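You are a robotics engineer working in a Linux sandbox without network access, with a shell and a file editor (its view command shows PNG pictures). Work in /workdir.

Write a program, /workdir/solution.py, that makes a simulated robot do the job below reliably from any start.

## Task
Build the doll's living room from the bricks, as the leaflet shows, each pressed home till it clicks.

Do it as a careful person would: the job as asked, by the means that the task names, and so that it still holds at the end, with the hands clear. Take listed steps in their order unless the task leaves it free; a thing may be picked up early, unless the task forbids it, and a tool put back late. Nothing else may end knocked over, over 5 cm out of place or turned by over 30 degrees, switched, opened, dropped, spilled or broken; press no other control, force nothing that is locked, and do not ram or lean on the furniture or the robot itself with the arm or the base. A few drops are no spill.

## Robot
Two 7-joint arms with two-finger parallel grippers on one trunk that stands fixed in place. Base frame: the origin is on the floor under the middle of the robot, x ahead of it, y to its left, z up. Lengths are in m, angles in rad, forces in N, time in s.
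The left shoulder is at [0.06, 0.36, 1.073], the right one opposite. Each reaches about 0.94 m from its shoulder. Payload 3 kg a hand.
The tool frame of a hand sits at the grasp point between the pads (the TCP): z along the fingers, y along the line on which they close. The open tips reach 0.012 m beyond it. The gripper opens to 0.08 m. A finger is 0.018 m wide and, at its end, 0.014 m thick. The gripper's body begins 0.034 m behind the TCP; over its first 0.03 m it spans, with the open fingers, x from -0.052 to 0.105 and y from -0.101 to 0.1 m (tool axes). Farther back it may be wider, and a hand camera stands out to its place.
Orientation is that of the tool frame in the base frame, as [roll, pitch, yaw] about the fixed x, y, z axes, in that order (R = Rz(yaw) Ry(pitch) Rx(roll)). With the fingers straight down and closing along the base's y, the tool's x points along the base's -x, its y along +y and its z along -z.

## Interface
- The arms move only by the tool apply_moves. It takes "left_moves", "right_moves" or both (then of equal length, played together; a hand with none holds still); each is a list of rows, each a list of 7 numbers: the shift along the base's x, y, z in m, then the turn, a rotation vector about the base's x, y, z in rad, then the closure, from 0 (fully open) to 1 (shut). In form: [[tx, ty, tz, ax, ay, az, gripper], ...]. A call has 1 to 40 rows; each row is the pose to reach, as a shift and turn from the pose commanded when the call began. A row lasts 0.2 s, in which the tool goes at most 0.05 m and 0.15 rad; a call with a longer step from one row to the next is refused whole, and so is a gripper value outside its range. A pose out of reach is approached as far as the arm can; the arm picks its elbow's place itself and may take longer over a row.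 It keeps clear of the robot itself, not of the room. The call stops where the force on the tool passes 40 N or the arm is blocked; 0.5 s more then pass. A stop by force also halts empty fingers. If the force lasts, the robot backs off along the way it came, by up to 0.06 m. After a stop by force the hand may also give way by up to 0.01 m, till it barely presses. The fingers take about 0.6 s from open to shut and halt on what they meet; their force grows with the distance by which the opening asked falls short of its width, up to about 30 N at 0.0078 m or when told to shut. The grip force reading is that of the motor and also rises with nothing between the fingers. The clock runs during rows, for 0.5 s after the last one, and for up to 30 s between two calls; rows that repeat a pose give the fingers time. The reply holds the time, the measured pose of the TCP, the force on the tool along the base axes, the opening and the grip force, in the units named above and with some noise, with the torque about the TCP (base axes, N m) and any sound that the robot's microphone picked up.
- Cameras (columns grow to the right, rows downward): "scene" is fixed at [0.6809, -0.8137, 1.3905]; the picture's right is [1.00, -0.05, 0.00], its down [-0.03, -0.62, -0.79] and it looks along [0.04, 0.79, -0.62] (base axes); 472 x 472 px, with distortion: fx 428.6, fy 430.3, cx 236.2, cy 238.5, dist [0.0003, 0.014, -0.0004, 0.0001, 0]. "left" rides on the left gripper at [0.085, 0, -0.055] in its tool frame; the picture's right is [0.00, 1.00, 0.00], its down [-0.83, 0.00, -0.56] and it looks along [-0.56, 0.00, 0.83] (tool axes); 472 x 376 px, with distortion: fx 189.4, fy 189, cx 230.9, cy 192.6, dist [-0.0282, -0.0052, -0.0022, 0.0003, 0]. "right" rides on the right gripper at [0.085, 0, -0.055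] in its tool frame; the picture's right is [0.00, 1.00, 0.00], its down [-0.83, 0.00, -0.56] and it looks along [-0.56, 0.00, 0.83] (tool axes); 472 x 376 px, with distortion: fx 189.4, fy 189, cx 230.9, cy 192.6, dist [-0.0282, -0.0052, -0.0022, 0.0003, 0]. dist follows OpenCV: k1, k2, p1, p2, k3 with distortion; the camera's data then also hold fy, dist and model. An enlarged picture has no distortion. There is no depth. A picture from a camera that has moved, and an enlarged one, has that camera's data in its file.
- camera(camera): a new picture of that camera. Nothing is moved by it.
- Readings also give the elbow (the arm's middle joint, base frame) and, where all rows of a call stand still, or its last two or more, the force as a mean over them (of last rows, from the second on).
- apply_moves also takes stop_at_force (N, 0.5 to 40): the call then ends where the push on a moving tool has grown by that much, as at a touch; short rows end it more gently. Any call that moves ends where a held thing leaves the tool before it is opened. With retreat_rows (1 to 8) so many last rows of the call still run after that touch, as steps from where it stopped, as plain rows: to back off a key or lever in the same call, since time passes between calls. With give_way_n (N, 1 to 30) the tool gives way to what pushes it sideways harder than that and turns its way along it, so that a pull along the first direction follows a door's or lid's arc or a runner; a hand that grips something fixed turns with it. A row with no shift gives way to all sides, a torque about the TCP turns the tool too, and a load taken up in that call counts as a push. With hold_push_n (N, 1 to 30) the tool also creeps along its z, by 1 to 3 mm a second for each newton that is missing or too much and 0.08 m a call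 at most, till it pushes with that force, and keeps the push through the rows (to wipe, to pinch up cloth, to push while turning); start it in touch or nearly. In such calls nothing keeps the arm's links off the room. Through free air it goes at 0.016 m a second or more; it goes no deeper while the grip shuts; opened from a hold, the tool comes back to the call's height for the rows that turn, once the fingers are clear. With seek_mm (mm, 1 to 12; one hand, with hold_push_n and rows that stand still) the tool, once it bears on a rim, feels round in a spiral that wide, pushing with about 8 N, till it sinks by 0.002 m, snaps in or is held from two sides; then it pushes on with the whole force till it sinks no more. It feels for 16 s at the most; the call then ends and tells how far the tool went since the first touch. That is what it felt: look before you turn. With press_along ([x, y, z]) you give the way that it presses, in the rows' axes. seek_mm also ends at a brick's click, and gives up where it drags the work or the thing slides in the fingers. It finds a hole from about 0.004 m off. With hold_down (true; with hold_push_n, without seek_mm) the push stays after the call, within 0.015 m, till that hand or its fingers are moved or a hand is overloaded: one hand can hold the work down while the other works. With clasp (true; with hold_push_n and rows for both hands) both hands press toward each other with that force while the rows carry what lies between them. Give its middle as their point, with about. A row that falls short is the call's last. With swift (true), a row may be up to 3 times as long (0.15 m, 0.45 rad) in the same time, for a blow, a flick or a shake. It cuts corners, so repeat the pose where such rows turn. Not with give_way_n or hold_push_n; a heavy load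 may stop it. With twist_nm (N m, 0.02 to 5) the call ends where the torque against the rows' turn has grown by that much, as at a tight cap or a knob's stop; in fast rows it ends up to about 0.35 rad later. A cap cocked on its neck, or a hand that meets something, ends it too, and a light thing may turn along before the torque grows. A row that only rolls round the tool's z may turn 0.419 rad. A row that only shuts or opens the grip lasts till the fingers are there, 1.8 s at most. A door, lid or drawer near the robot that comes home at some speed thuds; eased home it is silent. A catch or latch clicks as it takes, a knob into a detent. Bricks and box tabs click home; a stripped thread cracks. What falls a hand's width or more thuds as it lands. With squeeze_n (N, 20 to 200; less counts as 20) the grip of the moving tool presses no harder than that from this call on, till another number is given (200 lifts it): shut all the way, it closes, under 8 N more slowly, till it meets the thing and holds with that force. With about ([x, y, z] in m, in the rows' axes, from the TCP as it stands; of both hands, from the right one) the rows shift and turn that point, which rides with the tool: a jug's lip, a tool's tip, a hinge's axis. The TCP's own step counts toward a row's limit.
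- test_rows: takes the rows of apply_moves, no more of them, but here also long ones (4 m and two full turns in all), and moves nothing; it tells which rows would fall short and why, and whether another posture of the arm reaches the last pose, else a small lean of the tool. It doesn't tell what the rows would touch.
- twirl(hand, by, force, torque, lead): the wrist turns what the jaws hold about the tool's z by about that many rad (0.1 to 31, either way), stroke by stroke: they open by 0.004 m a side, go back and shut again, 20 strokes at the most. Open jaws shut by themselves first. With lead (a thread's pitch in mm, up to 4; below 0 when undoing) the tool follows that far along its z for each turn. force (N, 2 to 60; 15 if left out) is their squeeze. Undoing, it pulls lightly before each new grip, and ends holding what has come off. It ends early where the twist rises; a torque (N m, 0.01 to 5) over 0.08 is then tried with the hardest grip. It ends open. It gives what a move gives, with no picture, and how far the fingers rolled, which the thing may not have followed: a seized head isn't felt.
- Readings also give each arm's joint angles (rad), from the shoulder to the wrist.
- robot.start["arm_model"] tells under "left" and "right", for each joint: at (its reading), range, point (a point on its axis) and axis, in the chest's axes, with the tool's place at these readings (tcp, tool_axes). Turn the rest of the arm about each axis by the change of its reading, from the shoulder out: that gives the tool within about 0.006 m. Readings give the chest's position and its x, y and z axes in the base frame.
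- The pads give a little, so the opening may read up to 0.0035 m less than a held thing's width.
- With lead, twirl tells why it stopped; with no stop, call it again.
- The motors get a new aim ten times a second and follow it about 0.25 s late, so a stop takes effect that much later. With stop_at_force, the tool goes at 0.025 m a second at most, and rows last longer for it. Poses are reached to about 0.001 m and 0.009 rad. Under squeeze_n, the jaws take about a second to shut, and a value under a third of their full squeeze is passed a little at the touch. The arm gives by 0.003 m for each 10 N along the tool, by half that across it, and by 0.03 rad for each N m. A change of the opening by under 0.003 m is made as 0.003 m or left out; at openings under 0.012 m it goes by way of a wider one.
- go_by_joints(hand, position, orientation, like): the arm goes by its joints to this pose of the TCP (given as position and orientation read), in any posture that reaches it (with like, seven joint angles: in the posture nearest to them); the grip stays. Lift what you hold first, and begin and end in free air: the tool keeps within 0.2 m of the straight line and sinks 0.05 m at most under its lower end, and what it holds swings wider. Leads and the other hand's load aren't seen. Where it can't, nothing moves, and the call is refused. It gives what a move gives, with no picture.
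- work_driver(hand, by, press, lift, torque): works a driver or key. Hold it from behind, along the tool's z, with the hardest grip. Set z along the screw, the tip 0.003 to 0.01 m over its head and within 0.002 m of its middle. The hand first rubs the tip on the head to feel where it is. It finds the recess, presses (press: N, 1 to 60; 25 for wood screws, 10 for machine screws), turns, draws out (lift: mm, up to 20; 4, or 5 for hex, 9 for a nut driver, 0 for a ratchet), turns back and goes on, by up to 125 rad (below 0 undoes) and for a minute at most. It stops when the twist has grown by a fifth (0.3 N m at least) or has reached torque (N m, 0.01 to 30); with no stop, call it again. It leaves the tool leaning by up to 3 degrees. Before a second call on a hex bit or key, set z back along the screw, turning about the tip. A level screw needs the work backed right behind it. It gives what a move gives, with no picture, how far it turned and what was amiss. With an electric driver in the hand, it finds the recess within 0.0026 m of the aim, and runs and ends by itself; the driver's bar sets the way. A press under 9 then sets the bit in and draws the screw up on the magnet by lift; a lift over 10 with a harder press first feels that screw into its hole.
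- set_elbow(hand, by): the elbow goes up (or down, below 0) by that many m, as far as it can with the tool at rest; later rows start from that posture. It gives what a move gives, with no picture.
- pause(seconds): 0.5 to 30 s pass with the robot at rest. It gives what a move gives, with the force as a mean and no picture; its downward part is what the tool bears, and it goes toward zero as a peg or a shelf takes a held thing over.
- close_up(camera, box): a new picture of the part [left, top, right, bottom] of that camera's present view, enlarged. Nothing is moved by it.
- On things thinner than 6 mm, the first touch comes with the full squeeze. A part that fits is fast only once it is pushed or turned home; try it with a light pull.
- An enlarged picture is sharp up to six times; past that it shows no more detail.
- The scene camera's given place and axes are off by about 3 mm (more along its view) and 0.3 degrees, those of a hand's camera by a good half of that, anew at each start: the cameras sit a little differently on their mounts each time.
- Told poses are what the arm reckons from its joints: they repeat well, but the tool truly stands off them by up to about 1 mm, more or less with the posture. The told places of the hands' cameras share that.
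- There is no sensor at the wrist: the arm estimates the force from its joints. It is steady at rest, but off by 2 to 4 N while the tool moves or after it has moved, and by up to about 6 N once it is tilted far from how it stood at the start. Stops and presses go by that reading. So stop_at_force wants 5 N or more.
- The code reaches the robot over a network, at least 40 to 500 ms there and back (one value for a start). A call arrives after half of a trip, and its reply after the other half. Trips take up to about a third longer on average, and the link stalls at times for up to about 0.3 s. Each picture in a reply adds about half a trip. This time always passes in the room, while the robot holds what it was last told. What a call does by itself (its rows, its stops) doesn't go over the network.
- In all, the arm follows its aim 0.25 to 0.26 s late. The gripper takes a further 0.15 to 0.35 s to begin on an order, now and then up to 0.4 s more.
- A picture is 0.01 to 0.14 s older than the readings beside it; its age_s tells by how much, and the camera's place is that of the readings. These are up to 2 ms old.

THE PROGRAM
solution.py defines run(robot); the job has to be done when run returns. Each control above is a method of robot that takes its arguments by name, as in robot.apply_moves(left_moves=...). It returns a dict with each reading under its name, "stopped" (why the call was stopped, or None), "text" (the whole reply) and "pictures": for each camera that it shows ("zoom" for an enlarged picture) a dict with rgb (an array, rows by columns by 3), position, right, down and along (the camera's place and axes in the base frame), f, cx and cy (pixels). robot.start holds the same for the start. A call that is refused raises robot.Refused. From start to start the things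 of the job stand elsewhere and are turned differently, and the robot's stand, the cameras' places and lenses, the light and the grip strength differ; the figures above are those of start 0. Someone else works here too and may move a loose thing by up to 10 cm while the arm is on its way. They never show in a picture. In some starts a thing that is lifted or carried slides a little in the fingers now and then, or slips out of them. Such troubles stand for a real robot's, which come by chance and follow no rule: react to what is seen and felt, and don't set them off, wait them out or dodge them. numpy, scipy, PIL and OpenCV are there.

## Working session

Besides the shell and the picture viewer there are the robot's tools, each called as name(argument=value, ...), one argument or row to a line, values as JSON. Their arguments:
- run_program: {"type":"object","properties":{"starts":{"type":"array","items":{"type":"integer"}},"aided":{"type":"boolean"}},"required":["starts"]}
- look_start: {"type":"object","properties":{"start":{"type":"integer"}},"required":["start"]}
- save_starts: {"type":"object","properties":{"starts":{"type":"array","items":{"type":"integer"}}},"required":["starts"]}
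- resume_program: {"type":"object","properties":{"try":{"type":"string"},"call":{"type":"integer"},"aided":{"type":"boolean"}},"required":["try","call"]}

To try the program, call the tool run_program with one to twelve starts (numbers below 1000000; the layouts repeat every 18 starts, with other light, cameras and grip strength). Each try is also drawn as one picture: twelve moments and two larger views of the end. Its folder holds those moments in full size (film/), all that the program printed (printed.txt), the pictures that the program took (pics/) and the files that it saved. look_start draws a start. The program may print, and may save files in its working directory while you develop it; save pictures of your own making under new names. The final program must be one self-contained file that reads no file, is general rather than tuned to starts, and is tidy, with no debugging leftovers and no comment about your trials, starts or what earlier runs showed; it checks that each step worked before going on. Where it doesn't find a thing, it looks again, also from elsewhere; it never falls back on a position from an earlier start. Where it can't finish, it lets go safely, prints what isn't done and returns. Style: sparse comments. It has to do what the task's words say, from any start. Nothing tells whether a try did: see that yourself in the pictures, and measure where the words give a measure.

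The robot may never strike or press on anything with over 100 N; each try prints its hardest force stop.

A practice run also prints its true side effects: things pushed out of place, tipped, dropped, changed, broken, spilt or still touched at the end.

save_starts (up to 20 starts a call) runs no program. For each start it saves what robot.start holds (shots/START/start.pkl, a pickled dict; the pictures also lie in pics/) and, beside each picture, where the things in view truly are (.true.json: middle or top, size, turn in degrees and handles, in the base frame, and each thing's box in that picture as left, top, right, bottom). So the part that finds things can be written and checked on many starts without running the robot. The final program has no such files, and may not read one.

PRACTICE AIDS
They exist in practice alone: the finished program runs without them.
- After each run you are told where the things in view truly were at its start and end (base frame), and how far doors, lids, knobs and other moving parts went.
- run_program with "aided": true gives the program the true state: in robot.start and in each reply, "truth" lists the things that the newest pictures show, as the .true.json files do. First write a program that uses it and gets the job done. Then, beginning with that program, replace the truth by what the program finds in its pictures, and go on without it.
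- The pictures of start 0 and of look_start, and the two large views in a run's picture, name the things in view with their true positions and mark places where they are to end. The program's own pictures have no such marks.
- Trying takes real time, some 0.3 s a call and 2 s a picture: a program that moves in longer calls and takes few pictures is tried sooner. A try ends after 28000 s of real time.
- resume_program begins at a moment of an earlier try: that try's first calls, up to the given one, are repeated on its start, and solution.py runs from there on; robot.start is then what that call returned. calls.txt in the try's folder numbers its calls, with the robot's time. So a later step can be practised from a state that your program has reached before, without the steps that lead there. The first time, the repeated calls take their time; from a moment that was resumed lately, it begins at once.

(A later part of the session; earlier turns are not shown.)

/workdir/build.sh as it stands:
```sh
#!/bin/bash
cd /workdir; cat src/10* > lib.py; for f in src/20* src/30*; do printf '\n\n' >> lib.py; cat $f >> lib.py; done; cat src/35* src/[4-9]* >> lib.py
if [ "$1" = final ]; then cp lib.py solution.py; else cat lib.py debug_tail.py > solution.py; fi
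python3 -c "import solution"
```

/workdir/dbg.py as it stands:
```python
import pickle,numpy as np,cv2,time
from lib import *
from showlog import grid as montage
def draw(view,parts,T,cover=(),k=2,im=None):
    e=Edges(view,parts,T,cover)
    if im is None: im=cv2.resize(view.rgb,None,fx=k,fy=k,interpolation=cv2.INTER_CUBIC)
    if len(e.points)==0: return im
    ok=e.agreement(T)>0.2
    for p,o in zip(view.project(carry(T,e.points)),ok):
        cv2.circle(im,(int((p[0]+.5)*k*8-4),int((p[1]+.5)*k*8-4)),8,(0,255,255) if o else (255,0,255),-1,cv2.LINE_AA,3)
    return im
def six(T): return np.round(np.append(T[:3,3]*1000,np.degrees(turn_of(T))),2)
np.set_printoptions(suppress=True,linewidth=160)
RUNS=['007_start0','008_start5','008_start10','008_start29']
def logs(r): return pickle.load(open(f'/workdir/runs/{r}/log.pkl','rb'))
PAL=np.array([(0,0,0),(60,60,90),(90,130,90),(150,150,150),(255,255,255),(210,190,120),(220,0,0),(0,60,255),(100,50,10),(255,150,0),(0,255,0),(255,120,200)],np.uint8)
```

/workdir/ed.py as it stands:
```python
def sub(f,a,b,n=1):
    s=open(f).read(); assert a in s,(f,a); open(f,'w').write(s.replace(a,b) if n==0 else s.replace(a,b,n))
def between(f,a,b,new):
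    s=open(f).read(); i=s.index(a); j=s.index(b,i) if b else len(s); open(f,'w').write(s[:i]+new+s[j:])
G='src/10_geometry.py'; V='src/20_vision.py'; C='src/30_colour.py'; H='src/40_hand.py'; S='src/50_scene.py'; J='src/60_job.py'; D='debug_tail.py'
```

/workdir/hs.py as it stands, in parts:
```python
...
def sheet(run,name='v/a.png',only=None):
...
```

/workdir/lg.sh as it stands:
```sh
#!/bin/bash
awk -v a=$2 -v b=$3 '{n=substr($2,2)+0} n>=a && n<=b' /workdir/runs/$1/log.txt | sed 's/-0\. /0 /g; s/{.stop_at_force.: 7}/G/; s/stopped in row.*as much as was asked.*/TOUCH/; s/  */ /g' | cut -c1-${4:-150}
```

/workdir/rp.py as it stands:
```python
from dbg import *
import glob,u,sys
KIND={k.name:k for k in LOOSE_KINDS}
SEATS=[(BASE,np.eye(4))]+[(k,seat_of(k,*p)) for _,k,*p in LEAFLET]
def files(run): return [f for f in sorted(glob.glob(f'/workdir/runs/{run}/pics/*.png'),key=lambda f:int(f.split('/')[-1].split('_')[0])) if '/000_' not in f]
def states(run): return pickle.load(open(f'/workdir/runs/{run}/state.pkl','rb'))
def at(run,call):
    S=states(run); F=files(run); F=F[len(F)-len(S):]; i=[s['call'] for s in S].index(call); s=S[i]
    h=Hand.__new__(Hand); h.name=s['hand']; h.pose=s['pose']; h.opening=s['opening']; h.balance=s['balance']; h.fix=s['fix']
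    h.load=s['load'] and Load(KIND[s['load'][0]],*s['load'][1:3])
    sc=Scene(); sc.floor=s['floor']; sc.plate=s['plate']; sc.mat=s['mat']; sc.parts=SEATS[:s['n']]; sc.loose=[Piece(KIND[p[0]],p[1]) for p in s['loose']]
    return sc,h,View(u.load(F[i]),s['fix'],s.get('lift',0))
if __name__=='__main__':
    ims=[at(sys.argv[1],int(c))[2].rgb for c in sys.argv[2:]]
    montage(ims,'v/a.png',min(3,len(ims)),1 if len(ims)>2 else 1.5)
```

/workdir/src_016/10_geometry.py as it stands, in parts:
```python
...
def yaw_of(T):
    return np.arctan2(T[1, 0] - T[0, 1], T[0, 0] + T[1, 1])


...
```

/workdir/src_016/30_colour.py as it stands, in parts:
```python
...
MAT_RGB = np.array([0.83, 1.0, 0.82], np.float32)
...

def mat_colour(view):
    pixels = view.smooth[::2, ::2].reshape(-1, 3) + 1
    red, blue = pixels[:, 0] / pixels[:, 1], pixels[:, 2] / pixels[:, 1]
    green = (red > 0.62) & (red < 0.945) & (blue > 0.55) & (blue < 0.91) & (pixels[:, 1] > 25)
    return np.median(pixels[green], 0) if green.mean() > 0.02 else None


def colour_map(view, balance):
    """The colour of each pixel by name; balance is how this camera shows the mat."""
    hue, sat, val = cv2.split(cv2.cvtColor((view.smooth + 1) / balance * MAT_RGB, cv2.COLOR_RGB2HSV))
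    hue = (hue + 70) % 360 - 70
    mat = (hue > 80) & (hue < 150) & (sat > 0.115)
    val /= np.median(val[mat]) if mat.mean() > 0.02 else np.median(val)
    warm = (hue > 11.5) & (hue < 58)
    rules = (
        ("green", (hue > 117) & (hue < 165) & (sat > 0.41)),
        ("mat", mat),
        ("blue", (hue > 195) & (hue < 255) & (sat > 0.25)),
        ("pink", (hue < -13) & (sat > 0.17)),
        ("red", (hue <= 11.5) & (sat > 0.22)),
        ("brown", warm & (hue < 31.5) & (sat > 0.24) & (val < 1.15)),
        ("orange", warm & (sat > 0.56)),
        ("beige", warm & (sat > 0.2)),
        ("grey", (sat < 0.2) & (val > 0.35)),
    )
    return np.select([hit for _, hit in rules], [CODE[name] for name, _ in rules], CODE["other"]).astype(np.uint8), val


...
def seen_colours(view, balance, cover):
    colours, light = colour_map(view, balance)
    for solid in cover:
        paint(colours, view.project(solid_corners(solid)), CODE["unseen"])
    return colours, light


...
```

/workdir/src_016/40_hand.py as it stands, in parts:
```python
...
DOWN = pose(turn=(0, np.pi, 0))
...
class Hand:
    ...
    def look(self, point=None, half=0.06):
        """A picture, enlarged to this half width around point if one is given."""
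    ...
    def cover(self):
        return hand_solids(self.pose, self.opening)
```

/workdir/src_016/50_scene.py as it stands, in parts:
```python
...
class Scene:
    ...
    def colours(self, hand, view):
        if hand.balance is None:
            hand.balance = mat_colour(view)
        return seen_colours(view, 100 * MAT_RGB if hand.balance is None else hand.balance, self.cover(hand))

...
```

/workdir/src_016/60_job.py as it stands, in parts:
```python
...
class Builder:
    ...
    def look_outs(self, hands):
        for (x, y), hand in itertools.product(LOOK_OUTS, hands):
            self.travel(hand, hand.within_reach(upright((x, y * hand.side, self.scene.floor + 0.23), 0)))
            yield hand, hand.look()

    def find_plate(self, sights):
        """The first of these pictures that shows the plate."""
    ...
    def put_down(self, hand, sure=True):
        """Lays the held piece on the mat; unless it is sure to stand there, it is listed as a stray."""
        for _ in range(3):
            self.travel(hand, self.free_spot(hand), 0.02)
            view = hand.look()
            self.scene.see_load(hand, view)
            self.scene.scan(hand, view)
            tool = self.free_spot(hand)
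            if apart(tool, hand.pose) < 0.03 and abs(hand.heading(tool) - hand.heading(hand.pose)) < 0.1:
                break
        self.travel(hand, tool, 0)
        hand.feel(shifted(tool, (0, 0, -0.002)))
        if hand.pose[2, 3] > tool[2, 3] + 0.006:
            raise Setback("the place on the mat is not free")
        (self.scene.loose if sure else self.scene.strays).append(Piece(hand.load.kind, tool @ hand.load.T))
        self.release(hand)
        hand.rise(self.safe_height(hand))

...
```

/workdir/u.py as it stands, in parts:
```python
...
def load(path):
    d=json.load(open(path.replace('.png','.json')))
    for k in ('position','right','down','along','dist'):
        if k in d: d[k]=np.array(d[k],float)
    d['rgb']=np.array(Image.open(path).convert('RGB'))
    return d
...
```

```bash
cd /workdir && python3 - <<'E'
from ed import *
between(C,'def mat_colour(view):','def colour_map','''def mat_colour(view):
    """The greenest colour that fills a good part of the picture."""
    pixels = view.smooth[::2, ::2].reshape(-1, 3) + 1
    pixels = pixels[pixels[:, 1] > 0.5 * np.median(pixels[:, 1])]
    tint = np.log(pixels[:, ::2] / pixels[:, 1:2])
    green = (np.median(tint, 0) - tint).min(1)
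    astray = np.linalg.norm(tint - np.median(tint[green >= np.percentile(green, 95)], 0), axis=1)
    return np.median(pixels[astray < astray.min() + 0.09], 0)


''')
sub(S,'''        if hand.balance is None:
            hand.balance = mat_colour(view)
        return seen_colours(view, 100 * MAT_RGB if hand.balance is None else hand.balance, self.cover(hand))''','''        return seen_colours(view, hand.balance, self.cover(hand))''')
sub(J,'''            yield hand, hand.look()

    def find_plate''','''            view = hand.look()
            hand.balance = mat_colour(view)
            yield hand, view

    def find_plate''')
E
./build.sh; python3 hs.py 016_start206 016_start209 016_start210 016_start201 016_start208 | sed -E 's/G\([^)]*\)//g; s/ t [0-9]+//g' | cut -c1-700
cat > t19.py <<'E'
from hs import *
ims=sheet('016_start200',only=[453])+sheet('016_start202',only=[320])+sheet('016_start204',only=[353])+sheet('016_start205',only=[341])
montage(ims,'v/a.png',2,1)
E
python3 t19.py
```

```text
016_start206
#46 0 red 2x3 brick  any | #57 [714 32 756 /0 z 11.0 s0.94 w1.07  | #77 [798 177 744 /0 z -1.3 s0.95 w1.08
#137 2 red 2x3 brick  path | #148 [772 -100 744 /0 z -0.8 s0.96 w1.09
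#179 3 red 2x3 brick  tilt | #193 [772 165 768 /180 z 22.5 s0.99 w1.11  | #213 [796 185 768 /180 z 22.7 s0.99 w1.05  | #234 [842 210 768 /180 z 22.5 s0.99 w1.06  | #254 [790 188 770 /142 z 25.2 s0.96 w1.11  | #274 [779 175 761 /90 z 15.6 s0.94 w0.78 
#315 4 red 2x3 brick  path | #326 [772 167 744 /0 z -1.2 s0.98 w1.03
#440 8 blue tile  any | #451 [729 148 751 /178 z 5.4 s0.92 w1.31  | #471 [738 167 750 /180 z 5.1 s0.96 w1.31  | #491 [700 215 751 /179 z 5.9 s0.99 w1.15  | #511 [711 208 751 /180 z 5.6 s0.99 w1.16  | #531 [721 198 750 /177 z 5.1 s0.99 w1.23 
#584 9 blue tile  any | #595 [747 85 780 /180 z 35.2 s0.94 w1.33  | #616 [707 215 751 /175 z 6.0 s0.98 w1.13  | #636 [707 215 751 /176 z 5.8 s0.96 w1.14  | #656 [707 202 751 /175 z 6.0 s0.96 w1.22  | #676 [708 217 751 /176 z 5.6 s0.98 w1.13  <<set_on the blue tile does not go onto its studs #717>> | #734 [705 198 750 /175 z 5.2 s0.98 w1.19  | #754 [789 333 751 /176 z 5.9 s0.99 w1.13  | #774 [814 337 751 /176 z 5.5 s0.98 w1.16  | #796 [812 350 752 /179 z 6.8 s1.00 w1.42  <<retrieve the grip on the blue tile missed #805>> | #814 [813 350 751 /175 z 5.7 s0.97 w1.20  | #837 [813 349 751 /178 z 5.7 s1.00 w1.45  | #855 [813 349 751 /179 z 5.6 s0.99 w1.20  | #875 [765 398 751 /176 z 5.7 s0.97 w1.08
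016_start209
 <<set_on stopped in row 6 (right hand): the held thing left the tool; the commanded pose is now the measured one #187>> | #198 [755 -100 750 /179 z 4.8 s0.98 w1.30  | #218 [828 -187 750 /180 z 5.7 s0.98 w1.27  <<put_down stopped in row 5 (right hand): the held thing left the tool; the commanded pose is now the measured one #225>> | #236 [834 -221 749 /180 z 4.4 s0.92 w1.34  | #256 [818 -340 751 /179 z 5.8 s0.91 w1.32  | #276 [819 -324 751 /179 z 6.1 s0.97 w1.30  | #299 [826 -318 750 /179 z 5.5 s1.00 w1.40  <<retrieve the grip on the white tile missed #308>> | #319 [826 -318 751 /176 z 6.0 s0.98 w1.25  | #340 [740 -318 750 /179 z 5.7 s0.91 w1.29  | #360 [782 -340 750 /180 z 5.7 s0.91 w1.30  
016_start210
#184 6 white tile  seat | #196 [730 42 779 /3 z 30.2 s0.98 w1.30  | #217 [802 213 749 /3 z -0.3 s0.90 w1.30 <<pick the white tile is no longer there #247>>
#292 8 blue tile  any | #303 [800 160 755 /179 z 5.6 s0.96 w1.38  <<put_down the place on the mat is not free #319>> | #346 [797 225 754 /180 z 5.4 s0.99 w1.24  | #366 [803 222 755 /179 z 5.6 s0.99 w1.24  | #386 [818 221 754 /179 z 5.4 s0.99 w1.28  | #417 [799 228 755 /179 z 5.5 s0.98 w1.25  | #438 [837 210 754 /179 z 4.9 s0.94 w1.38  <<pick the green round brick is not seen plainly #446>> | #455 [754 268 747 /1 z -2.0 s0.70 w0.44 | #463 [837 210 754 /178 z 5.1 s0.95 w1.39  | #483 [837 210 754 /179 z 5.2 s0.95 w1.38  | #507 [821 228 754 /179 z 5.2 s0.98 w1.29  | #527 [826 230 754 /179 z 5.3 s0.99 w1.30  <<set_on the blue tile has slid in the fingers #547>> | #558 [723 -18 779 /3 z 30.4 s0.94
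#616 9 blue tile  any | #627 [729 87 785 /171 z 36.2 s0.84 w1.28  | #650 [713 225 755 /177 z 5.7 s0.98 w1.30  | #670 [703 236 755 /176 z 5.8 s0.97 w1.31  <<put_down stopped in row 12 (left hand): the held thing left the tool; the commanded pose is now the measured one #677>> | #688 [700 231 754 /179 z 5.2 s0.99 w1.30  | #710 [680 247 754 /179 z 5.4 s0.97 w1.27  | #730 [672 245 754 /179 z 5.4 s0.98 w1.26  | #751 [666 242 754 /180 z 5.4 s0.96 w1.28  | #772 [677 244 755 /179 z 5.5 s0.97 w1.28  | #792 [673 242 754 /179 z 5.4 s0.96 w1.27  <<set_on the blue tile does not go onto its studs #826>> | #843 [794 214 755 /177 z 5.7 s0.98 w1.30  | #863 [794 226 755 /176 z 5.7 s0.96 w1.24  | #885 [688 228
016_start201
#76 1 red 2x3 brick  path | #87 [744 -18 759 /1 z 9.5 s0.96 w1.06  | #110 [816 352 750 /0 z -0.2 s0.96 w1.10
#258 6 white tile  any | #270 [724 58 780 /2 z 30.4 s0.91 w1.34  | #291 [735 357 749 /5 z -0.6 s0.87 w1.32
#329 7 white tile  path | #340 [752 -47 779 /1 z 29.2 s0.97 w1.33  | #360 [777 -155 748 /2 z -1.2 s0.96 w1.35
#401 8 blue tile  any | #412 [731 90 779 /1 z 29.1 s0.97 w1.35  | #432 [732 354 749 /3 z -0.3 s0.98 w1.39
#472 9 blue tile  path | #483 [731 228 749 /0 z -0.6 s0.82 w1.32  | #504 [816 288 748 /1 z -2.2 s0.85 w1.38
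#542 10 red 1x4 brick  any | #553 [706 184 756 /90 z 6.5 s0.87 w1.06  | #573 [750 346 759 /91 z 8.9 s0.86 w1.03  | #594 [764 361 750 /1 z -0.1 s0.98 w0.90
#623 11 red 1x4 brick  any | #634 [669 -33 768 /89 z 18.3 s0.79 w1.12  | #654 [688 238 757 /89 z 7.4 s0.85 w1.12  | #675 [684 262 750 /0 z 0.3 s0.96 w0.93
#777 14 brown 2x2 brick  any | #788 [779 -132 749 /0 z -1.0 s0.97 w0.71
#874 17 orange 2x6 plate  seat | #885 [730 17 779 /0 z 29.2 s0.96 w1.43  | #905 [730 -212 749 /0 z -0.4 s0.98 w1.30
#941 18 green round brick  any | #952 [802 77 798 /0 z 48.3 s0.94 w0.93  | #972 [766 184 749 /0 z -0.5 s0.94 w0.86
#1000 19 pink round plate  any | #1011 [666 25 760 /178 z 10.5 s0.94 w1.38  | #1032 [676 177 760 /179 z 10.2 s0.94 w1.34  | #1053 [685 210 760 /178 z 10.5 s0.94 w1.34  <<put_down stopped in row 15 (left hand): the held thing left the tool; the commanded pose is now the measured one #1063>> | #1074 [702 245 759 /178 z 9.4 s0.95 w1.37  | #1094 [706 227 759 /179 z 9.2 s0.95 w1.35  | #1114 [728 214 759 /180 z 9.4 s0.95 w1.36  | #1134 [716 235 760 /178 z 10.4 s0.95 w1.34  | #1154 [732 258 759 /178 z 9.4 s0.80 w1.17  <<pick the pink round plate is not seen plainly #1176>> | #1185 [737 237 758 /180 z 8.1 s0.94 w1.37  | #1206 [738 266 759 /179 z 9.7 s0.96 w1.38  | #1228 [738 247 760 /178 z 10.5 s0.9
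016_start208
#51 0 red 2x3 brick  tilt | #65 [774 187 764 /180 z 22.2 s0.98 w1.10  | #89 [823 130 765 /180 z 22.4 s0.98 w1.14  | #115 [879 129 765 /179 z 22.7 s0.98 w1.03  <<put_down the place on the mat is not free #135>> | #151 [755 230 765 /178 z 22.6 s0.96 w1.07  | #174 [800 140 765 /168 z 22.9 s0.98 w1.00  <<retrieve the grip on the red 2x3 brick missed #183>> | #192 [800 139 764 /178 z 22.2 s0.99 w1.08  | #219 [885 155 765 /179 z 22.5 s0.96 w1.04  <<recover stopped in row 7 (left hand): the held thing left the tool; the commanded pose is now the measured one #241>> | #251 [808 174 765 /180 z 22.3 s0.98 w1.12  | #273 [811 131 765 /177 z 22.6 s0.97 w1.05  | #296 [813 137 764 /179 z 21.6 s0.99 w1.04  
#468 4 red 2x3 brick  tilt | #482 [790 184 765 /180 z 22.6 s0.98 w1.07  | #503 [711 327 765 /180 z 22.7 s0.99 w1.08  | #525 [801 343 765 /179 z 22.5 s0.99 w1.10  | #546 [754 301 765 /180 z 22.7 s0.99 w1.12  | #567 [803 343 765 /180 z 22.4 s0.98 w1.11 
#647 6 white tile  path | #658 [733 -164 742 /4 z -0.6 s0.91 w1.35
#699 7 white tile  path | #710 [723 -75 772 /0 z 29.8 s0.99 w1.32  | #731 [758 -215 743 /3 z 0.3 s0.97 w1.32
#769 8 blue tile  path | #780 [703 -5 774 /2 z 32.1 s0.98 w1.35  | #800 [811 162 742 /7 z -0.1 s0.89 w1.37  | #820 [812 162 742 /6 z -0.6 s0.92 w1.36  | #840 [814 163 742 /5 z -0.6 s0.98 w1.33
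#937 11 red 1x4 brick  any | #948 [714 91 771 /1 z 28.5 s0.90 w0.32  | #969 [689 284 742 /1 z -0.2 s0.92 w0.87 <<pick the red 2x3 brick is not seen plainly #997>> | #1006 [741 216 758 /90 z 15.3 s0.93 w0.81  | #1027 [680 190 742 /0 z -0.0 s0.96 w1.07 | #1044 [756 302 765 /180 z 22.6 s0.99 w1.12  | #1065 [746 295 758 /90 z 15.6 s0.81 w0.93  | #1086 [762 307 742 /0 z -0.3 s0.94 w1.04
#1118 13 red 2x3 brick  any | #1129 [686 -12 768 /90 z 25.9 s0.90 w0.77  | #1149 [664 257 742 /1 z -0.2 s0.96 w1.07
#1190 14 brown 2x2 brick  any | #1201 [781 -24 826 /52 z 83.4 s0.00 w-0.03 | #1215 [778 -265 742 /1 z -0.2 s0.92 w0.63
#1246 15 white 2x2 brick  any | #1257 [704 -179 765 /178 z 22.9 s0.98 w0.75  | #1277 [765 -247 765 /178 z 23.1 s1.00 w0.70  | #1298 [764 -214 766 /178 z 23.5 s0.99 w0.70  | #1318 [766 -248 765 /178 z 22.9 s0.99 w0.68  | #1339 [764 -217 766 /178 z 23.5 s0.99 w0.69  <<pick the white 2x2 brick can't be gripped #1355>> <<pick the white 2x2 brick is not seen plainly #1371>> | #1380 [763 -256 764 /179 z 21.3 s0.99 w0.68  | #1400 [763 -283 765 /176 z 22.5 s0.81 w0.64  | #1422 [765 -254 765 /177 z 22.9 s0.99 w0.67  | #1442 [816 -256 765 /180 z 23.0 s0.98 w0.81  | #1464 [817 -225 765 /180 z 22.9 s1.00 w0.97  | #1501 [779 -267 765 /175 z 22.3 s0.63 w0.65  | #1521 [778 -287 764 /178 z 21.6 s0.80 w0.64 
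```

View /workdir/v/a.png

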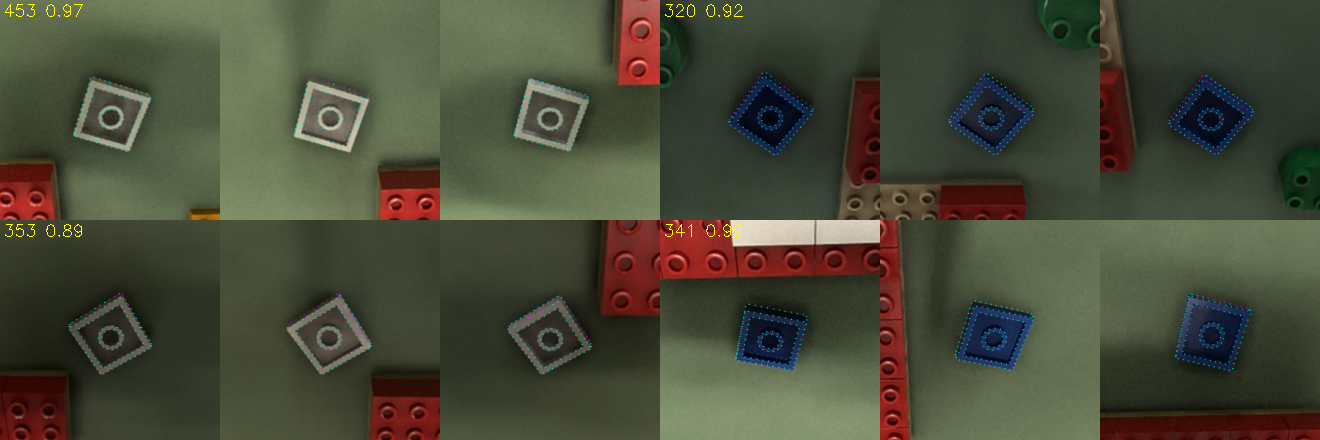

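```bash
cd /workdir && ./lg.sh 016_start200 540 562 | grep -v " mv " | cut -c1-130 | head -50; echo; ./lg.sh 016_start210 304 322 170| grep -v identify; grep -n "stopped" runs/016_start210/log.txt | grep -v "as much as" | cut -c1-260
```

```text
1143.5 #542 camera {'camera': 'right'} 
1143.5 #542 fit see_load white tile [0.56 -0.57 -1.70 | 0.33 -0.21 0.48] 0.85
1143.5 #542 fit see_load white tile [-0.26 -0.01 0.19 | 0.00 -0.06 0.34] 0.84
1143.5 #542 see_load => True [-0.57 -0.48 6.08 | -126.90 -126.15 -1.46]
1143.5 #542 identify => white tile 502 -54 73 z 0.1 d 24.9 0.42
1152.5 #546 add ======== 7 white tile [32.00 -16.00 25.60 | 0.00 0.00 0.00]
1152.5 #546 pick right [709.48 -307.46 745.95 | 0.00 0.00 96.64] cost 0.21 final True gap 0.048 heading 7 tilt 0
1156.6 #548 camera {'camera': 'right'} 
1156.6 #548 identify => orange 2x6 plate 707 -214 1 z -0.2 d 0.3 0.89
1156.6 #548 identify => white 2x2 brick 709 -308 6 z 0.4 d 0.1 0.98
1156.6 #548 identify => white 2x2 brick 746 -184 28 z -0.1 d 27.9 0.48
1156.6 #548 identify => brown 2x2 brick 772 -320 2 z -0.2 d 0.7 0.83
1156.6 #548 SETBACK in pick the white tile is no longer there
1156.6 #548 recover 
1159.7 #549 take_stock 
1159.7 #550 camera {'camera': 'right'} 
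1159.7 #550 fit track_plate base plate [-0.77 -0.24 -0.06 | 0.01 0.03 0.17] 0.77
1159.7 #550 misfit 0.0000
1159.7 #550 identify => orange 2x6 plate 707 -215 1 z -0.1 d 0.7 0.80
1159.7 #550 identify => white 2x2 brick 709 -308 6 z 0.1 d 0.2 0.87
1159.7 #550 identify => white 2x2 brick 756 -173 25 z -0.0 d 14.0 0.48
1159.7 #550 identify => brown 2x2 brick 772 -320 1 z -0.1 d 0.3 0.78
1159.7 #550 add ======== 7 white tile [32.00 -16.00 25.60 | 0.00 0.00 0.00]
1159.7 #550 pick right [708.53 -307.88 745.74 | 0.00 0.00 96.45] cost 0.15 final True gap 0.048 heading 6 tilt 0
1162.8 #552 camera {'camera': 'right'} 
1162.8 #552 identify => orange 2x6 plate 707 -214 1 z -0.3 d 0.3 0.87
1162.8 #552 identify => white 2x2 brick 709 -308 6 z 0.2 d 0.5 0.98
1162.8 #552 identify => white 2x2 brick 745 -184 27 z -0.0 d 28.8 0.53
1162.8 #552 identify => brown 2x2 brick 772 -320 2 z -0.3 d 0.5 0.83
1162.8 #552 SETBACK in pick the white tile is no longer there
1162.8 #552 recover 
1165.7 #553 take_stock 
1165.7 #554 camera {'camera': 'right'} 
1165.7 #554 fit track_plate base plate [0.84 -1.11 -0.71 | -0.01 0.04 -0.04] 0.82
1165.7 #554 misfit 0.0000
1165.7 #554 identify => orange 2x6 plate 707 -215 1 z -0.1 d 0.6 0.82
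1165.7 #554 identify => white 2x2 brick 709 -308 6 z 0.0 d 0.3 0.90
1165.7 #554 identify => white 2x2 brick 755 -175 19 z 0.0 d 14.8 0.55
1165.7 #554 identify => brown 2x2 brick 772 -321 1 z -0.1 d 0.3 0.78
1165.7 #554 add ======== 7 white tile [32.00 -16.00 25.60 | 0.00 0.00 0.00]
1165.7 #554 pick right [708.63 -308.12 745.70 | 0.00 0.00 96.12] cost 0.15 final True gap 0.048 heading 6 tilt 0
1168.8 #556 camera {'camera': 'right'} 
1168.8 #556 identify => orange 2x6 plate 707 -214 1 z -0.3 d 1.0 0.89
1168.8 #556 identify => white 2x2 brick 709 -308 7 z 0.3 d 0.5 0.99
1168.8 #556 identify => white 2x2 brick 751 -181 37 z -0.1 d 22.9 0.37
1168.8 #556 identify => brown 2x2 brick 772 -320 2 z -0.3 d 0.3 0.82
1168.8 #556 SETBACK in pick the white tile is no longer there
1168.8 #556 recover 
1171.7 #557 take_stock 
1171.7 #558 camera {'camera': 'right'} 

 553.9 #304 mv l 20 [ 6.7 5.6 -23.8] [ 0 0. 150.9] -> [0.7986, 0.1559, 0.8513] F [1.9, -1.3, 1.2] o 0.0459 0.1 
 556.4 #305 mv l 9 [ 2.9 2.4 -10.2] [0 0. 64.4] -> [0.8011, 0.1583, 0.8411] F [1.3, -2.7, 0.8] o 0.0459 0.1 
 556.4 #306 close_up {'camera': 'left', 'box': [119, 91, 344, 270]} 
 556.4 #306 fit see_shift blue tile [0.51 0.30 0.01 | 0.25 -0.29 0.07] 0.99
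 556.4 #306 see_shift => [0.5 0.3 0. ]
 558.4 #307 mv l 5 [ 0.5 1.1 -46.7] [0 0. 0.] -> [0.8015, 0.1596, 0.7948] F [1.4, -1.3, 2.9] o 0.0459 0.0 
 560.9 #308 mv l 9 [ 0.1 -0.2 -35. ] [0 0. 0.] -> [0.8017, 0.1601, 0.7591] F [-0.2, -2.4, 1.8] o 0.0459 0.0 G 
 563.0 #309 mv l 3 [0. 0. 0.] [0. 0. 0.] -> [0.8017, 0.16, 0.7594] F [0.0, -2.5, 1.5] o 0.0306 27.0 
 563.0 #309 put_down 
 564.8 #310 mv l 5 [ 0. 0. 45.2] [ 0. 0 0.] -> [0.8012, 0.1597, 0.8045] F [2.1, -1.8, -0.1] o 0.0306 26.5 
 567.1 #311 mv l 20 [ 0.4 39.6 16.5] [ 13.8 37.9 -106.9] -> [0.7991, 0.1737, 0.8109] F [1.9, 0.3, -0.8] o 0.0306 27.0 
 568.2 #312 mv l 5 [0.1 8.7 3.6] [ 7.6 0.3 -24.2] -> [0.7981, 0.1769, 0.8117] F [1.6, 0.2, 0.3] o 0.0306 27.6 
 568.2 #313 camera {'camera': 'left'} 
 568.2 #313 fit see_load blue tile [-0.22 -1.35 0.07 | 0.55 -0.07 -0.15] 0.89
 568.2 #313 fit see_load blue tile [0.03 0.45 -0.31 | 0.02 -0.01 -0.16] 0.86
 568.2 #313 see_load => True [0.20 -0.54 6.36 | 0.24 -179.75 -1.23]
 570.2 #314 mv l 17 [ 0. 36. 15.8] [ 25.7 20.9 -87.2] -> [0.7954, 0.1777, 0.8119] F [1.9, -0.5, 0.9] o 0.0306 27.1 
 570.2 #315 camera {'camera': 'left'} 
 570.2 #315 fit see_load blue tile [-0.00 -0.19 0.11 | 0.41 -0.06 0.08] 0.88
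 570.2 #315 fit see_load blue tile [0.01 0.22 -0.14 | 0.02 -0.01 0.08] 0.86
 570.2 #315 see_load => True [0.20 -0.51 6.39 | 0.12 -179.76 -1.21]
 572.3 #316 mv l 17 [ 0. 36. 16.1] [ 25.8 19.5 -87.2] -> [0.793, 0.1789, 0.8124] F [1.8, 0.2, 1.0] o 0.0306 26.1 
 572.3 #317 camera {'camera': 'left'} 
 572.3 #317 fit see_load blue tile [-0.07 -0.63 0.44 | 0.61 -0.03 0.22] 0.86
 572.3 #317 fit see_load blue tile [0.07 0.60 -0.43 | 0.02 -0.01 0.03] 0.83
 572.3 #317 see_load => True [0.20 -0.54 6.37 | 0.08 -179.77 -1.17]
 574.3 #318 mv l 17 [12. 36. -4.8] [ 25.9 18.1 -87.4] -> [0.7909, 0.1808, 0.8122] F [1.2, -0.4, -0.1] o 0.0306 26.5 
 575.4 #319 mv l 17 [ 14.1 34.1 -47.3] [ 25.5 16.9 -85.3] -> [0.7893, 0.1821, 0.8117] F [2.6, 0.8, 1.8] o 0.0306 27.3 G 
 575.4 #319 SETBACK in put_down the place on the mat is not free
 575.4 #319 recover 
 577.4 #320 mv l 7 [-12.9 3.1 83.4] [0 0 0.] -> [0.7763, 0.1849, 0.8951] F [1.6, 0.3, -1.6] o 0.0306 26.8 
 577.4 #320 take_stock 
 577.4 #321 camera {'camera': 'left'} 
 577.4 #321 fit track_plate base plate [0.66 0.63 -0.20 | 0.01 -0.01 -0.11] 0.75
 577.4 #321 misfit 0.0000
 577.4 #321 put_down 
 581.2 #322 mv l 17 [ 24. 24. -66.9] [ 26. 15.1 -87.7] -> [0.7787, 0.1888, 0.8841] F [3.1, 0.5, 0.5] o 0.0306 26.9 
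570: 437.3 #241   mv l 5 [-0.9  0.4 -5.1] [-0.  0. -0.] -> [0.7299, 0.0469, 0.7898] F [-0.3, -0.4, 2.3] o 0.0102 0.4  ['heard: click', 'stopped in row 5 (left hand): the force on the tool passed its limit at 40 N (the readings are from after the stop); the com
1658:1331.0 #677   mv l 20 [-5.6  0.   9.6] [ -12.2   27.  -123. ] -> [0.6994, 0.2316, 0.8136] F [2.2, 0.2, -0.3] o 0.0 21.1  ['stopped in row 12 (left hand): the held thing left the tool; the commanded pose is now the measured one']
1659:1331.0 #677 SETBACK in put_down stopped in row 12 (left hand): the held thing left the tool; the commanded pose is now the measured one
1714:1381.1 #699   mv l 12 [  0.2   0.5 -46.3] [-0. -0.  0.] -> [0.6906, 0.2313, 0.7668] F [1.7, -0.6, 2.4] o 0.0 21.3 {'stop_at_force': 7} ['stopped in row 12 (left hand): the held thing left the tool; the commanded pose is now the measured one']
1715:1381.1 #699 SETBACK in put_down stopped in row 12 (left hand): the held thing left the tool; the commanded pose is now the measured one
3687:3297.3 #1553   mv l 20 [-23.    0.1   9.6] [  -7.8   24.5 -129.9] -> [0.7308, 0.2106, 0.8109] F [0.8, 0.4, -0.2] o 0.0 21.4  ['stopped in row 13 (left hand): the held thing left the tool; the commanded pose is now the measured one']
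3688:3297.3 #1553 SETBACK in put_down stopped in row 13 (left hand): the held thing left the tool; the commanded pose is now the measured one
```

```bash
cd /workdir && cat exp_under.py; python3 - <<'E'
import pickle,numpy as np
st=pickle.load(open('shots/0/start.pkl','rb'))
m=st['arm_model']
for n in ('left','right'):
    print(n,{k:(v if k!='joints' else '') for k,v in m[n].items()} if isinstance(m[n],dict) else '')
    J=m[n]['joints'] if isinstance(m[n],dict) and 'joints' in m[n] else m[n]
    for j in J: print(j)
E
```

```text
def _build(self):
    for hand in self.hands:
        self.park(hand)
    for step, hand in itertools.product((self.survey, self.calibrate), self.hands):
        self.persist(step, hand)
    for kind in (SEAT, LEG, TOP, BACK, BLUE_TILE, STEM, FLOWER):
        hand = self.hands[kind in (SEAT, LEG, TOP)]; sd = hand.side
        gs = list(filter(None, (self.best_grasp(hand, p) for p in self.scene.loose if p.kind == kind)))
        if not gs:
            print('no', kind.name); continue
        try:
            g = self.pick(kind, min(gs, key=lambda g: g.cost))
            self.travel(hand, upright((0.62, 0.35 * sd, 1.1), -sd * np.pi / 2), 0)
            hand.move(upright((0.62, 0.3 * sd - 0.2, 1.15), -sd * np.pi / 2) @ pose(turn=(0, -sd * 1.55, 0)))
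            v = View(hand.robot.camera(camera='scene')['pictures']['scene'])
            u = v.project(hand.pose[:3, 3])
            r = hand.robot.close_up(camera='scene', box=[int(x) for x in (*(u - (70 if sd < 0 else 30)), *(u + (70 if sd < 0 else 30)))])
            cv2.imwrite('under_%s.png' % kind.name.replace(' ', '_'), r['pictures']['zoom']['rgb'][..., ::-1])
            hand.move(upright((0.62, 0.35 * sd, 1.1), -sd * np.pi / 2))
            hand.move(upright((0.7, 0.3 * sd, 0.9), -sd * np.pi / 2))
            self.scene.loose.append(self.put_down(hand))
        except Setback as e:
            print(e); self.recover()
Builder.build = _build
left {'at': [0.19792, 0.31678, 0.09023, 1.78844, -0.03124, 1.04004, 0.3002], 'range': [[-2.86234, 2.86234], [-1.72788, 1.72788], [-2.86234, 2.86234], [0.10472, 3.03687], [-2.86234, 2.86234], [-0.57596, 3.12414], [-3.64774, 2.07694]], 'point': [[0.06, 0.36, 0.0], [0.06, 0.36, 0.0], [0.1565, 0.3406, 0.3003], [0.2316, 0.318, 0.2747], [0.5883, 0.2103, 0.1506], [0.5883, 0.2103, 0.1506], [0.6722, 0.1843, 0.0434]], 'axis': [[0.0, 0.0, -1.0], [0.1967, 0.9805, 0.0], [-0.3054, 0.0613, -0.9503], [0.2799, 0.9596, -0.0281], [-0.8228, 0.2548, 0.5081], [0.2952, 0.9554, -0.0012], [0.0024, 0.0005, 1.0]], 'slides': [False, False, False, False, False, False, False], 'tcp': [0.6719, 0.1842, -0.0566], 'tool_axes': [[-1.0, -0.0005, 0.0024], [-0.0005, 1.0, -0.0005], [-0.0024, -0.0005, -1.0]]}
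at
range
point
axis
slides
tcp
tool_axes
right {'at': [0.12462, -0.32777, 0.10908, 2.51572, 0.04311, 0.95208, 0.20316], 'range': [[-2.86234, 2.86234], [-1.72788, 1.72788], [-2.86234, 2.86234], [0.10472, 3.03687], [-2.86234, 2.86234], [-0.57596, 3.12414], [-3.64774, 2.07694]], 'point': [[0.06, -0.36, 0.0], [0.06, -0.36, 0.0], [-0.041, -0.3726, 0.2992], [0.035, -0.3541, 0.3256], [0.3875, -0.2779, 0.1701], [0.3875, -0.2779, 0.1701], [0.4737, -0.2602, 0.0631]], 'axis': [[0.0, 0.0, 1.0], [-0.1242, 0.9923, 0.0], [-0.3195, -0.04, 0.9468], [-0.2258, 0.9735, -0.0351], [0.798, 0.1642, -0.5799], [-0.2015, 0.9795, 0.0001], [0.0001, 0.0001, -1.0]], 'slides': [False, False, False, False, False, False, False], 'tcp': [0.4737, -0.2602, -0.0369], 'tool_axes': [[-1.0, 0.0003, -0.0001], [0.0003, 1.0, 0.0001], [0.0001, 0.0001, -1.0]]}
at
range
point
axis
slides
tcp
tool_axes
```

```bash
cd /workdir && sed -n 303,320p runs/016_start210/calls.txt | cut -c1-250; ./lg.sh 016_start210 196 247 200| grep -v -e identify -e misfit | sed -n '30,200p'; python3 - <<'E'
from rp import *
for s in states('016_start210'):
    if 300<s['call']<325: print(s['call'],six(s['pose']@DOWN), np.degrees(yaw_of(s['pose']@DOWN)))
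E
```

```text
303 543.7 s close_up
304 553.9 s apply_moves
305 556.4 s apply_moves
306 556.5 s close_up
307 558.4 s apply_moves
308 560.9 s apply_moves
309 563.0 s apply_moves
310 564.8 s apply_moves
311 567.1 s apply_moves
312 568.2 s apply_moves
313 568.4 s camera
314 570.2 s apply_moves
315 570.4 s camera
316 572.3 s apply_moves
317 572.4 s camera
318 574.3 s apply_moves
319 575.4 s apply_moves
320 577.4 s apply_moves
 387.9 #212 mv l 1 [ 7.4 -0.4 -19. ] [0.1 2. 5.8] -> [0.8093, 0.2116, 0.8754] F [1.2, 0.1, 0.5] o 0.0799 0.0 
 387.9 #213 close_up {'camera': 'left', 'box': [108, 71, 354, 267]} 
 387.9 #213 fit track_plate base plate [-0.55 -0.49 -0.13 | -0.02 0.02 -0.15] 0.90
 392.4 #214 mv l 14 [0 -0.1 -0.1] [ 0. 0. 90.] -> [0.8097, 0.2112, 0.8756] F [1.3, -1.4, 1.2] o 0.0799 0.0 
 392.4 #215 close_up {'camera': 'left', 'box': [108, 71, 353, 267]} 
 392.4 #215 fit track_plate base plate [0.40 0.16 0.41 | 0.02 -0.03 0.12] 0.90
 396.9 #216 mv l 14 [-0.4 0.2 -0.2] [0 0. 90.] -> [0.8091, 0.2117, 0.8746] F [0.1, -2.0, -0.5] o 0.0799 0.2 
 396.9 #217 close_up {'camera': 'left', 'box': [108, 72, 354, 268]} 
 396.9 #217 fit track_plate base plate [-0.18 -0.13 -0.09 | -0.02 0.01 0.00] 0.97
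 396.9 #217 hunt [802.40 213.37 749.25 | 3.45 0.23 -4.85] tilt 3 z -0.3 score 0.90 worth 1.30 t 2
 396.9 #217 locate => [802.40 213.37 749.25 | 3.45 0.23 -4.85]
 396.9 #217 add ======== 6 white tile [32.00 16.00 25.60 | 0.00 0.00 0.00]
 396.9 #217 pick left [802.40 213.37 749.53 | 0.00 0.00 -4.85] cost 0.09 final True gap 0.048 heading -95 tilt 0
 403.8 #218 mv l 14 [ -6. 0.5 -59.7] [ 0. 0. -94.8] -> [0.8033, 0.2124, 0.8158] F [2.2, -1.0, 0.8] o 0.0479 0.1 
 403.8 #219 camera {'camera': 'left'} 
 406.6 #220 mv l 4 [ -0.1 -0.2 -26.8] [ 0. 0. -0.2] -> [0.8032, 0.212, 0.789] F [2.1, -0.4, 1.8] o 0.0479 0.1 
 408.8 #221 mv l 8 [ 0 0.2 -28.9] [0 0 -0.] -> [0.8035, 0.2121, 0.7602] F [1.5, -1.2, 1.3] o 0.0479 0.2 G 
 410.5 #222 mv l 3 [0. 0. 0.] [ 0. 0 -0.] -> [0.8025, 0.2128, 0.7601] F [1.0, -0.1, 1.8] o 0.0309 27.3 
 410.5 #222 set_on 
 412.2 #223 mv l 5 [ 0. 0. 41.9] [0 0. -0.] -> [0.803, 0.2121, 0.802] F [0.9, -0.6, -0.2] o 0.0309 26.9 
 414.3 #224 mv l 7 [ -72.3 -165.5 0 ] [-0.1 0. -0.6] -> [0.7306, 0.0466, 0.8023] F [1.5, 0.0, 0.2] o 0.0309 26.5 
 414.3 #225 close_up {'camera': 'left', 'box': [57, 88, 404, 365]} 
 414.3 #225 fit see_load white tile [0.25 0.69 0.68 | 0.36 -0.07 0.10] 0.92
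 414.3 #225 fit see_load white tile [0.01 -0.27 -0.22 | 0.00 -0.01 0.02] 0.91
 414.3 #225 see_load => True [0.26 -0.08 0.45 | 0.00 -0.01 0.02]
 414.3 #225 fit track_plate base plate [-0.84 0.21 0.30 | 0.01 0.10 -0.13] 0.92
 415.7 #226 mv l 1 [-0.8 -0.3 -0.8] [ 0.1 0.1 -0.1] -> [0.7299, 0.0463, 0.8009] F [1.1, -0.4, 0.6] o 0.0309 27.5 
 417.2 #227 mv l 4 [-0.1 0 -9.8] [0 0 -0.] -> [0.73, 0.046, 0.791] F [2.0, -0.7, 3.1] o 0.0309 26.8 G 
 417.2 #228 close_up {'camera': 'left', 'box': [101, 150, 360, 357]} 
 417.2 #228 fit see_load white tile [0.03 0.13 0.10 | -0.37 -0.08 0.23] 0.94
 417.2 #228 fit see_load white tile [-0.01 0.06 0.08 | -0.01 -0.02 0.21] 0.96
 417.2 #228 see_load => True [0.28 0.11 0.64 | -0.00 -0.03 0.23]
 417.2 #228 fit track_plate base plate [0.18 0.11 0.32 | 0.05 0.11 -0.03] 0.93
 417.2 #228 line_up => off [0.09 0.18 5.96 | 0.06 0.37 0.42]
 417.2 #228 press (np.float64(0.003155251133360694), 17)
 419.2 #229 mv l 4 [ 0. 0. -3.2] [0 0. -0.] -> [0.73, 0.046, 0.7889] F [2.6, -0.4, 2.3] o 0.0309 26.7 
 420.9 #230 mv l 5 [-0.9 0.4 -5.1] [0 0. 0.] -> [0.73, 0.0462, 0.7883] F [4.1, -0.4, 9.1] o 0.0309 27.4 
 422.6 #231 mv l 5 [-0.9 0.4 -5.1] [0 0. 0.] -> [0.73, 0.0461, 0.7875] F [-0.4, 0.9, 17.3] o 0.0309 27.3 
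 423.5 #232 mv l 1 [-0.3 0.2 -1.8] [0 0. 0.] -> [0.73, 0.0461, 0.7875] F [-1.1, 1.5, 18.5] o 0.0309 27.4 
 425.1 #233 mv l 5 [ 2.2 -0.9 11.7] [0 0 -0.] -> [0.73, 0.0465, 0.7878] F [0.1, 0.0, 2.4] o 0.0309 27.5 
 425.1 #233 press => True
 426.8 #234 mv l 3 [0. 0. 0.] [0 0 -0.] -> [0.73, 0.0465, 0.7878] F [1.1, -0.4, 0.7] o 0.0398 0.0 
 426.8 #234 make_fast 
 428.3 #235 mv l 4 [ 0. 0. 27.9] [0 0. -0.] -> [0.7298, 0.0466, 0.8158] F [2.9, -1.0, 0.1] o 0.0398 0.0 
 428.3 #236 close_up {'camera': 'left', 'box': [120, 128, 342, 305]} 
 428.3 #236 fit see_seat base plate [0.15 0.43 0.17 | 0.07 0.12 0.12] 0.94
 428.3 #236 fit see_seat white tile [0.08 0.17 2.37 | -0.27 -0.97 0.31] 1.00
 428.3 #236 see_seat => [0.08 0.17 2.37 | -0.27 -0.97 0.31]
 430.9 #237 mv l 3 [0. 0. 0.] [ 0. 0. -0.] -> [0.7298, 0.0465, 0.8158] F [2.9, -1.0, 0.0] o 0.0 21.0 
 432.3 #238 mv l 4 [ 0.6 0.2 -18.9] [0.1 0. 0.1] -> [0.7305, 0.0469, 0.797] F [1.5, 0.0, 1.9] o 0.0 20.7 
 432.3 #238 press (0.004, 34)
 434.0 #239 mv l 5 [ 0. 0. -4.] [0 0. -0.] -> [0.7305, 0.0468, 0.7928] F [0.0, -0.6, 1.0] o 0.0 21.1 
 435.7 #240 mv l 5 [-0.9 0.4 -5.1] [0 0. -0.] -> [0.7304, 0.047, 0.7919] F [1.7, 0.2, 8.3] o 0.0 20.5 
 437.3 #241 mv l 5 [-0.9 0.4 -5.1] [0 0. -0.] -> [0.7299, 0.0469, 0.7898] F [-0.3, -0.4, 2.3] o 0.0102 0.4 ['heard: click', 'stopped in row 5 (left hand): the force on the tool passed its limit at 40 
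 437.3 #241 press => True
 438.8 #242 mv l 4 [ 0. 0. 26.2] [0 0. -0.] -> [0.7301, 0.0468, 0.8152] F [0.2, -0.5, -0.8] o 0.0 0.0 
 440.7 #243 mv l 3 [0. 0. 0.] [ 0. 0 0.] -> [0.7302, 0.0467, 0.8153] F [0.3, -0.3, -1.0] o 0.0401 0.1 
 440.7 #244 close_up {'camera': 'left', 'box': [118, 128, 343, 306]} 
 440.7 #244 fit see_seat base plate [1.12 0.43 0.31 | 0.07 0.12 -0.58] 0.94
 440.7 #244 fit see_seat white tile [0.02 0.26 0.40 | 0.00 0.00 0.23] 1.00
 440.7 #244 see_seat => [0.02 0.26 0.40 | 0.00 0.00 0.23]
 440.7 #244 add ======== 7 white tile [32.00 -16.00 25.60 | 0.00 0.00 0.00]
 440.7 #244 pick right [804.40 -273.32 749.60 | -0.00 -0.00 -95.58] cost 0.23 final True gap 0.048 heading 174 tilt 0
 445.1 #245 mv l 13 [-129.2 372.4 170.1] [-0.1 -0.1 0 ] -> [0.6009, 0.4191, 0.9857] F [2.2, -0.1, 0.2] o 0.0799 0.1 
 448.6 #246 mv r 14 [ 204.1 147.3 -169.9] [ 0. 0 90.2] -> [0.8039, -0.2724, 0.816] F [-0.6, -1.7, 0.3] o 0.0479 0.1 
 448.6 #247 camera {'camera': 'right'} 
 448.6 #247 SETBACK in pick the white tile is no longer there
 448.6 #247 recover 
301 [790.53 150.69 880.    -0.18  -0.15 -90.03] -90.03387395605982
303 [790.66 152.01 879.45   0.39  -0.12 179.91] 179.90832990677535
306 [800.23 159.23 845.19  -0.15  -0.05  35.33] 35.33121469748472
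313 [797.26 178.16 815.98   2.64  11.97  -8.96] -8.995337676052475
315 [794.43 178.56 815.77   3.    12.65 -11.26] -11.304368025273716
317 [792.29 179.94 816.86   3.14  13.2  -13.03] -13.086237961361629
321 [775.25 185.83 899.16   3.67  14.6  -17.52] -17.62419846797259
323 [777.92 189.68 888.38   6.49  18.29 -31.16] -31.460834277094733
```

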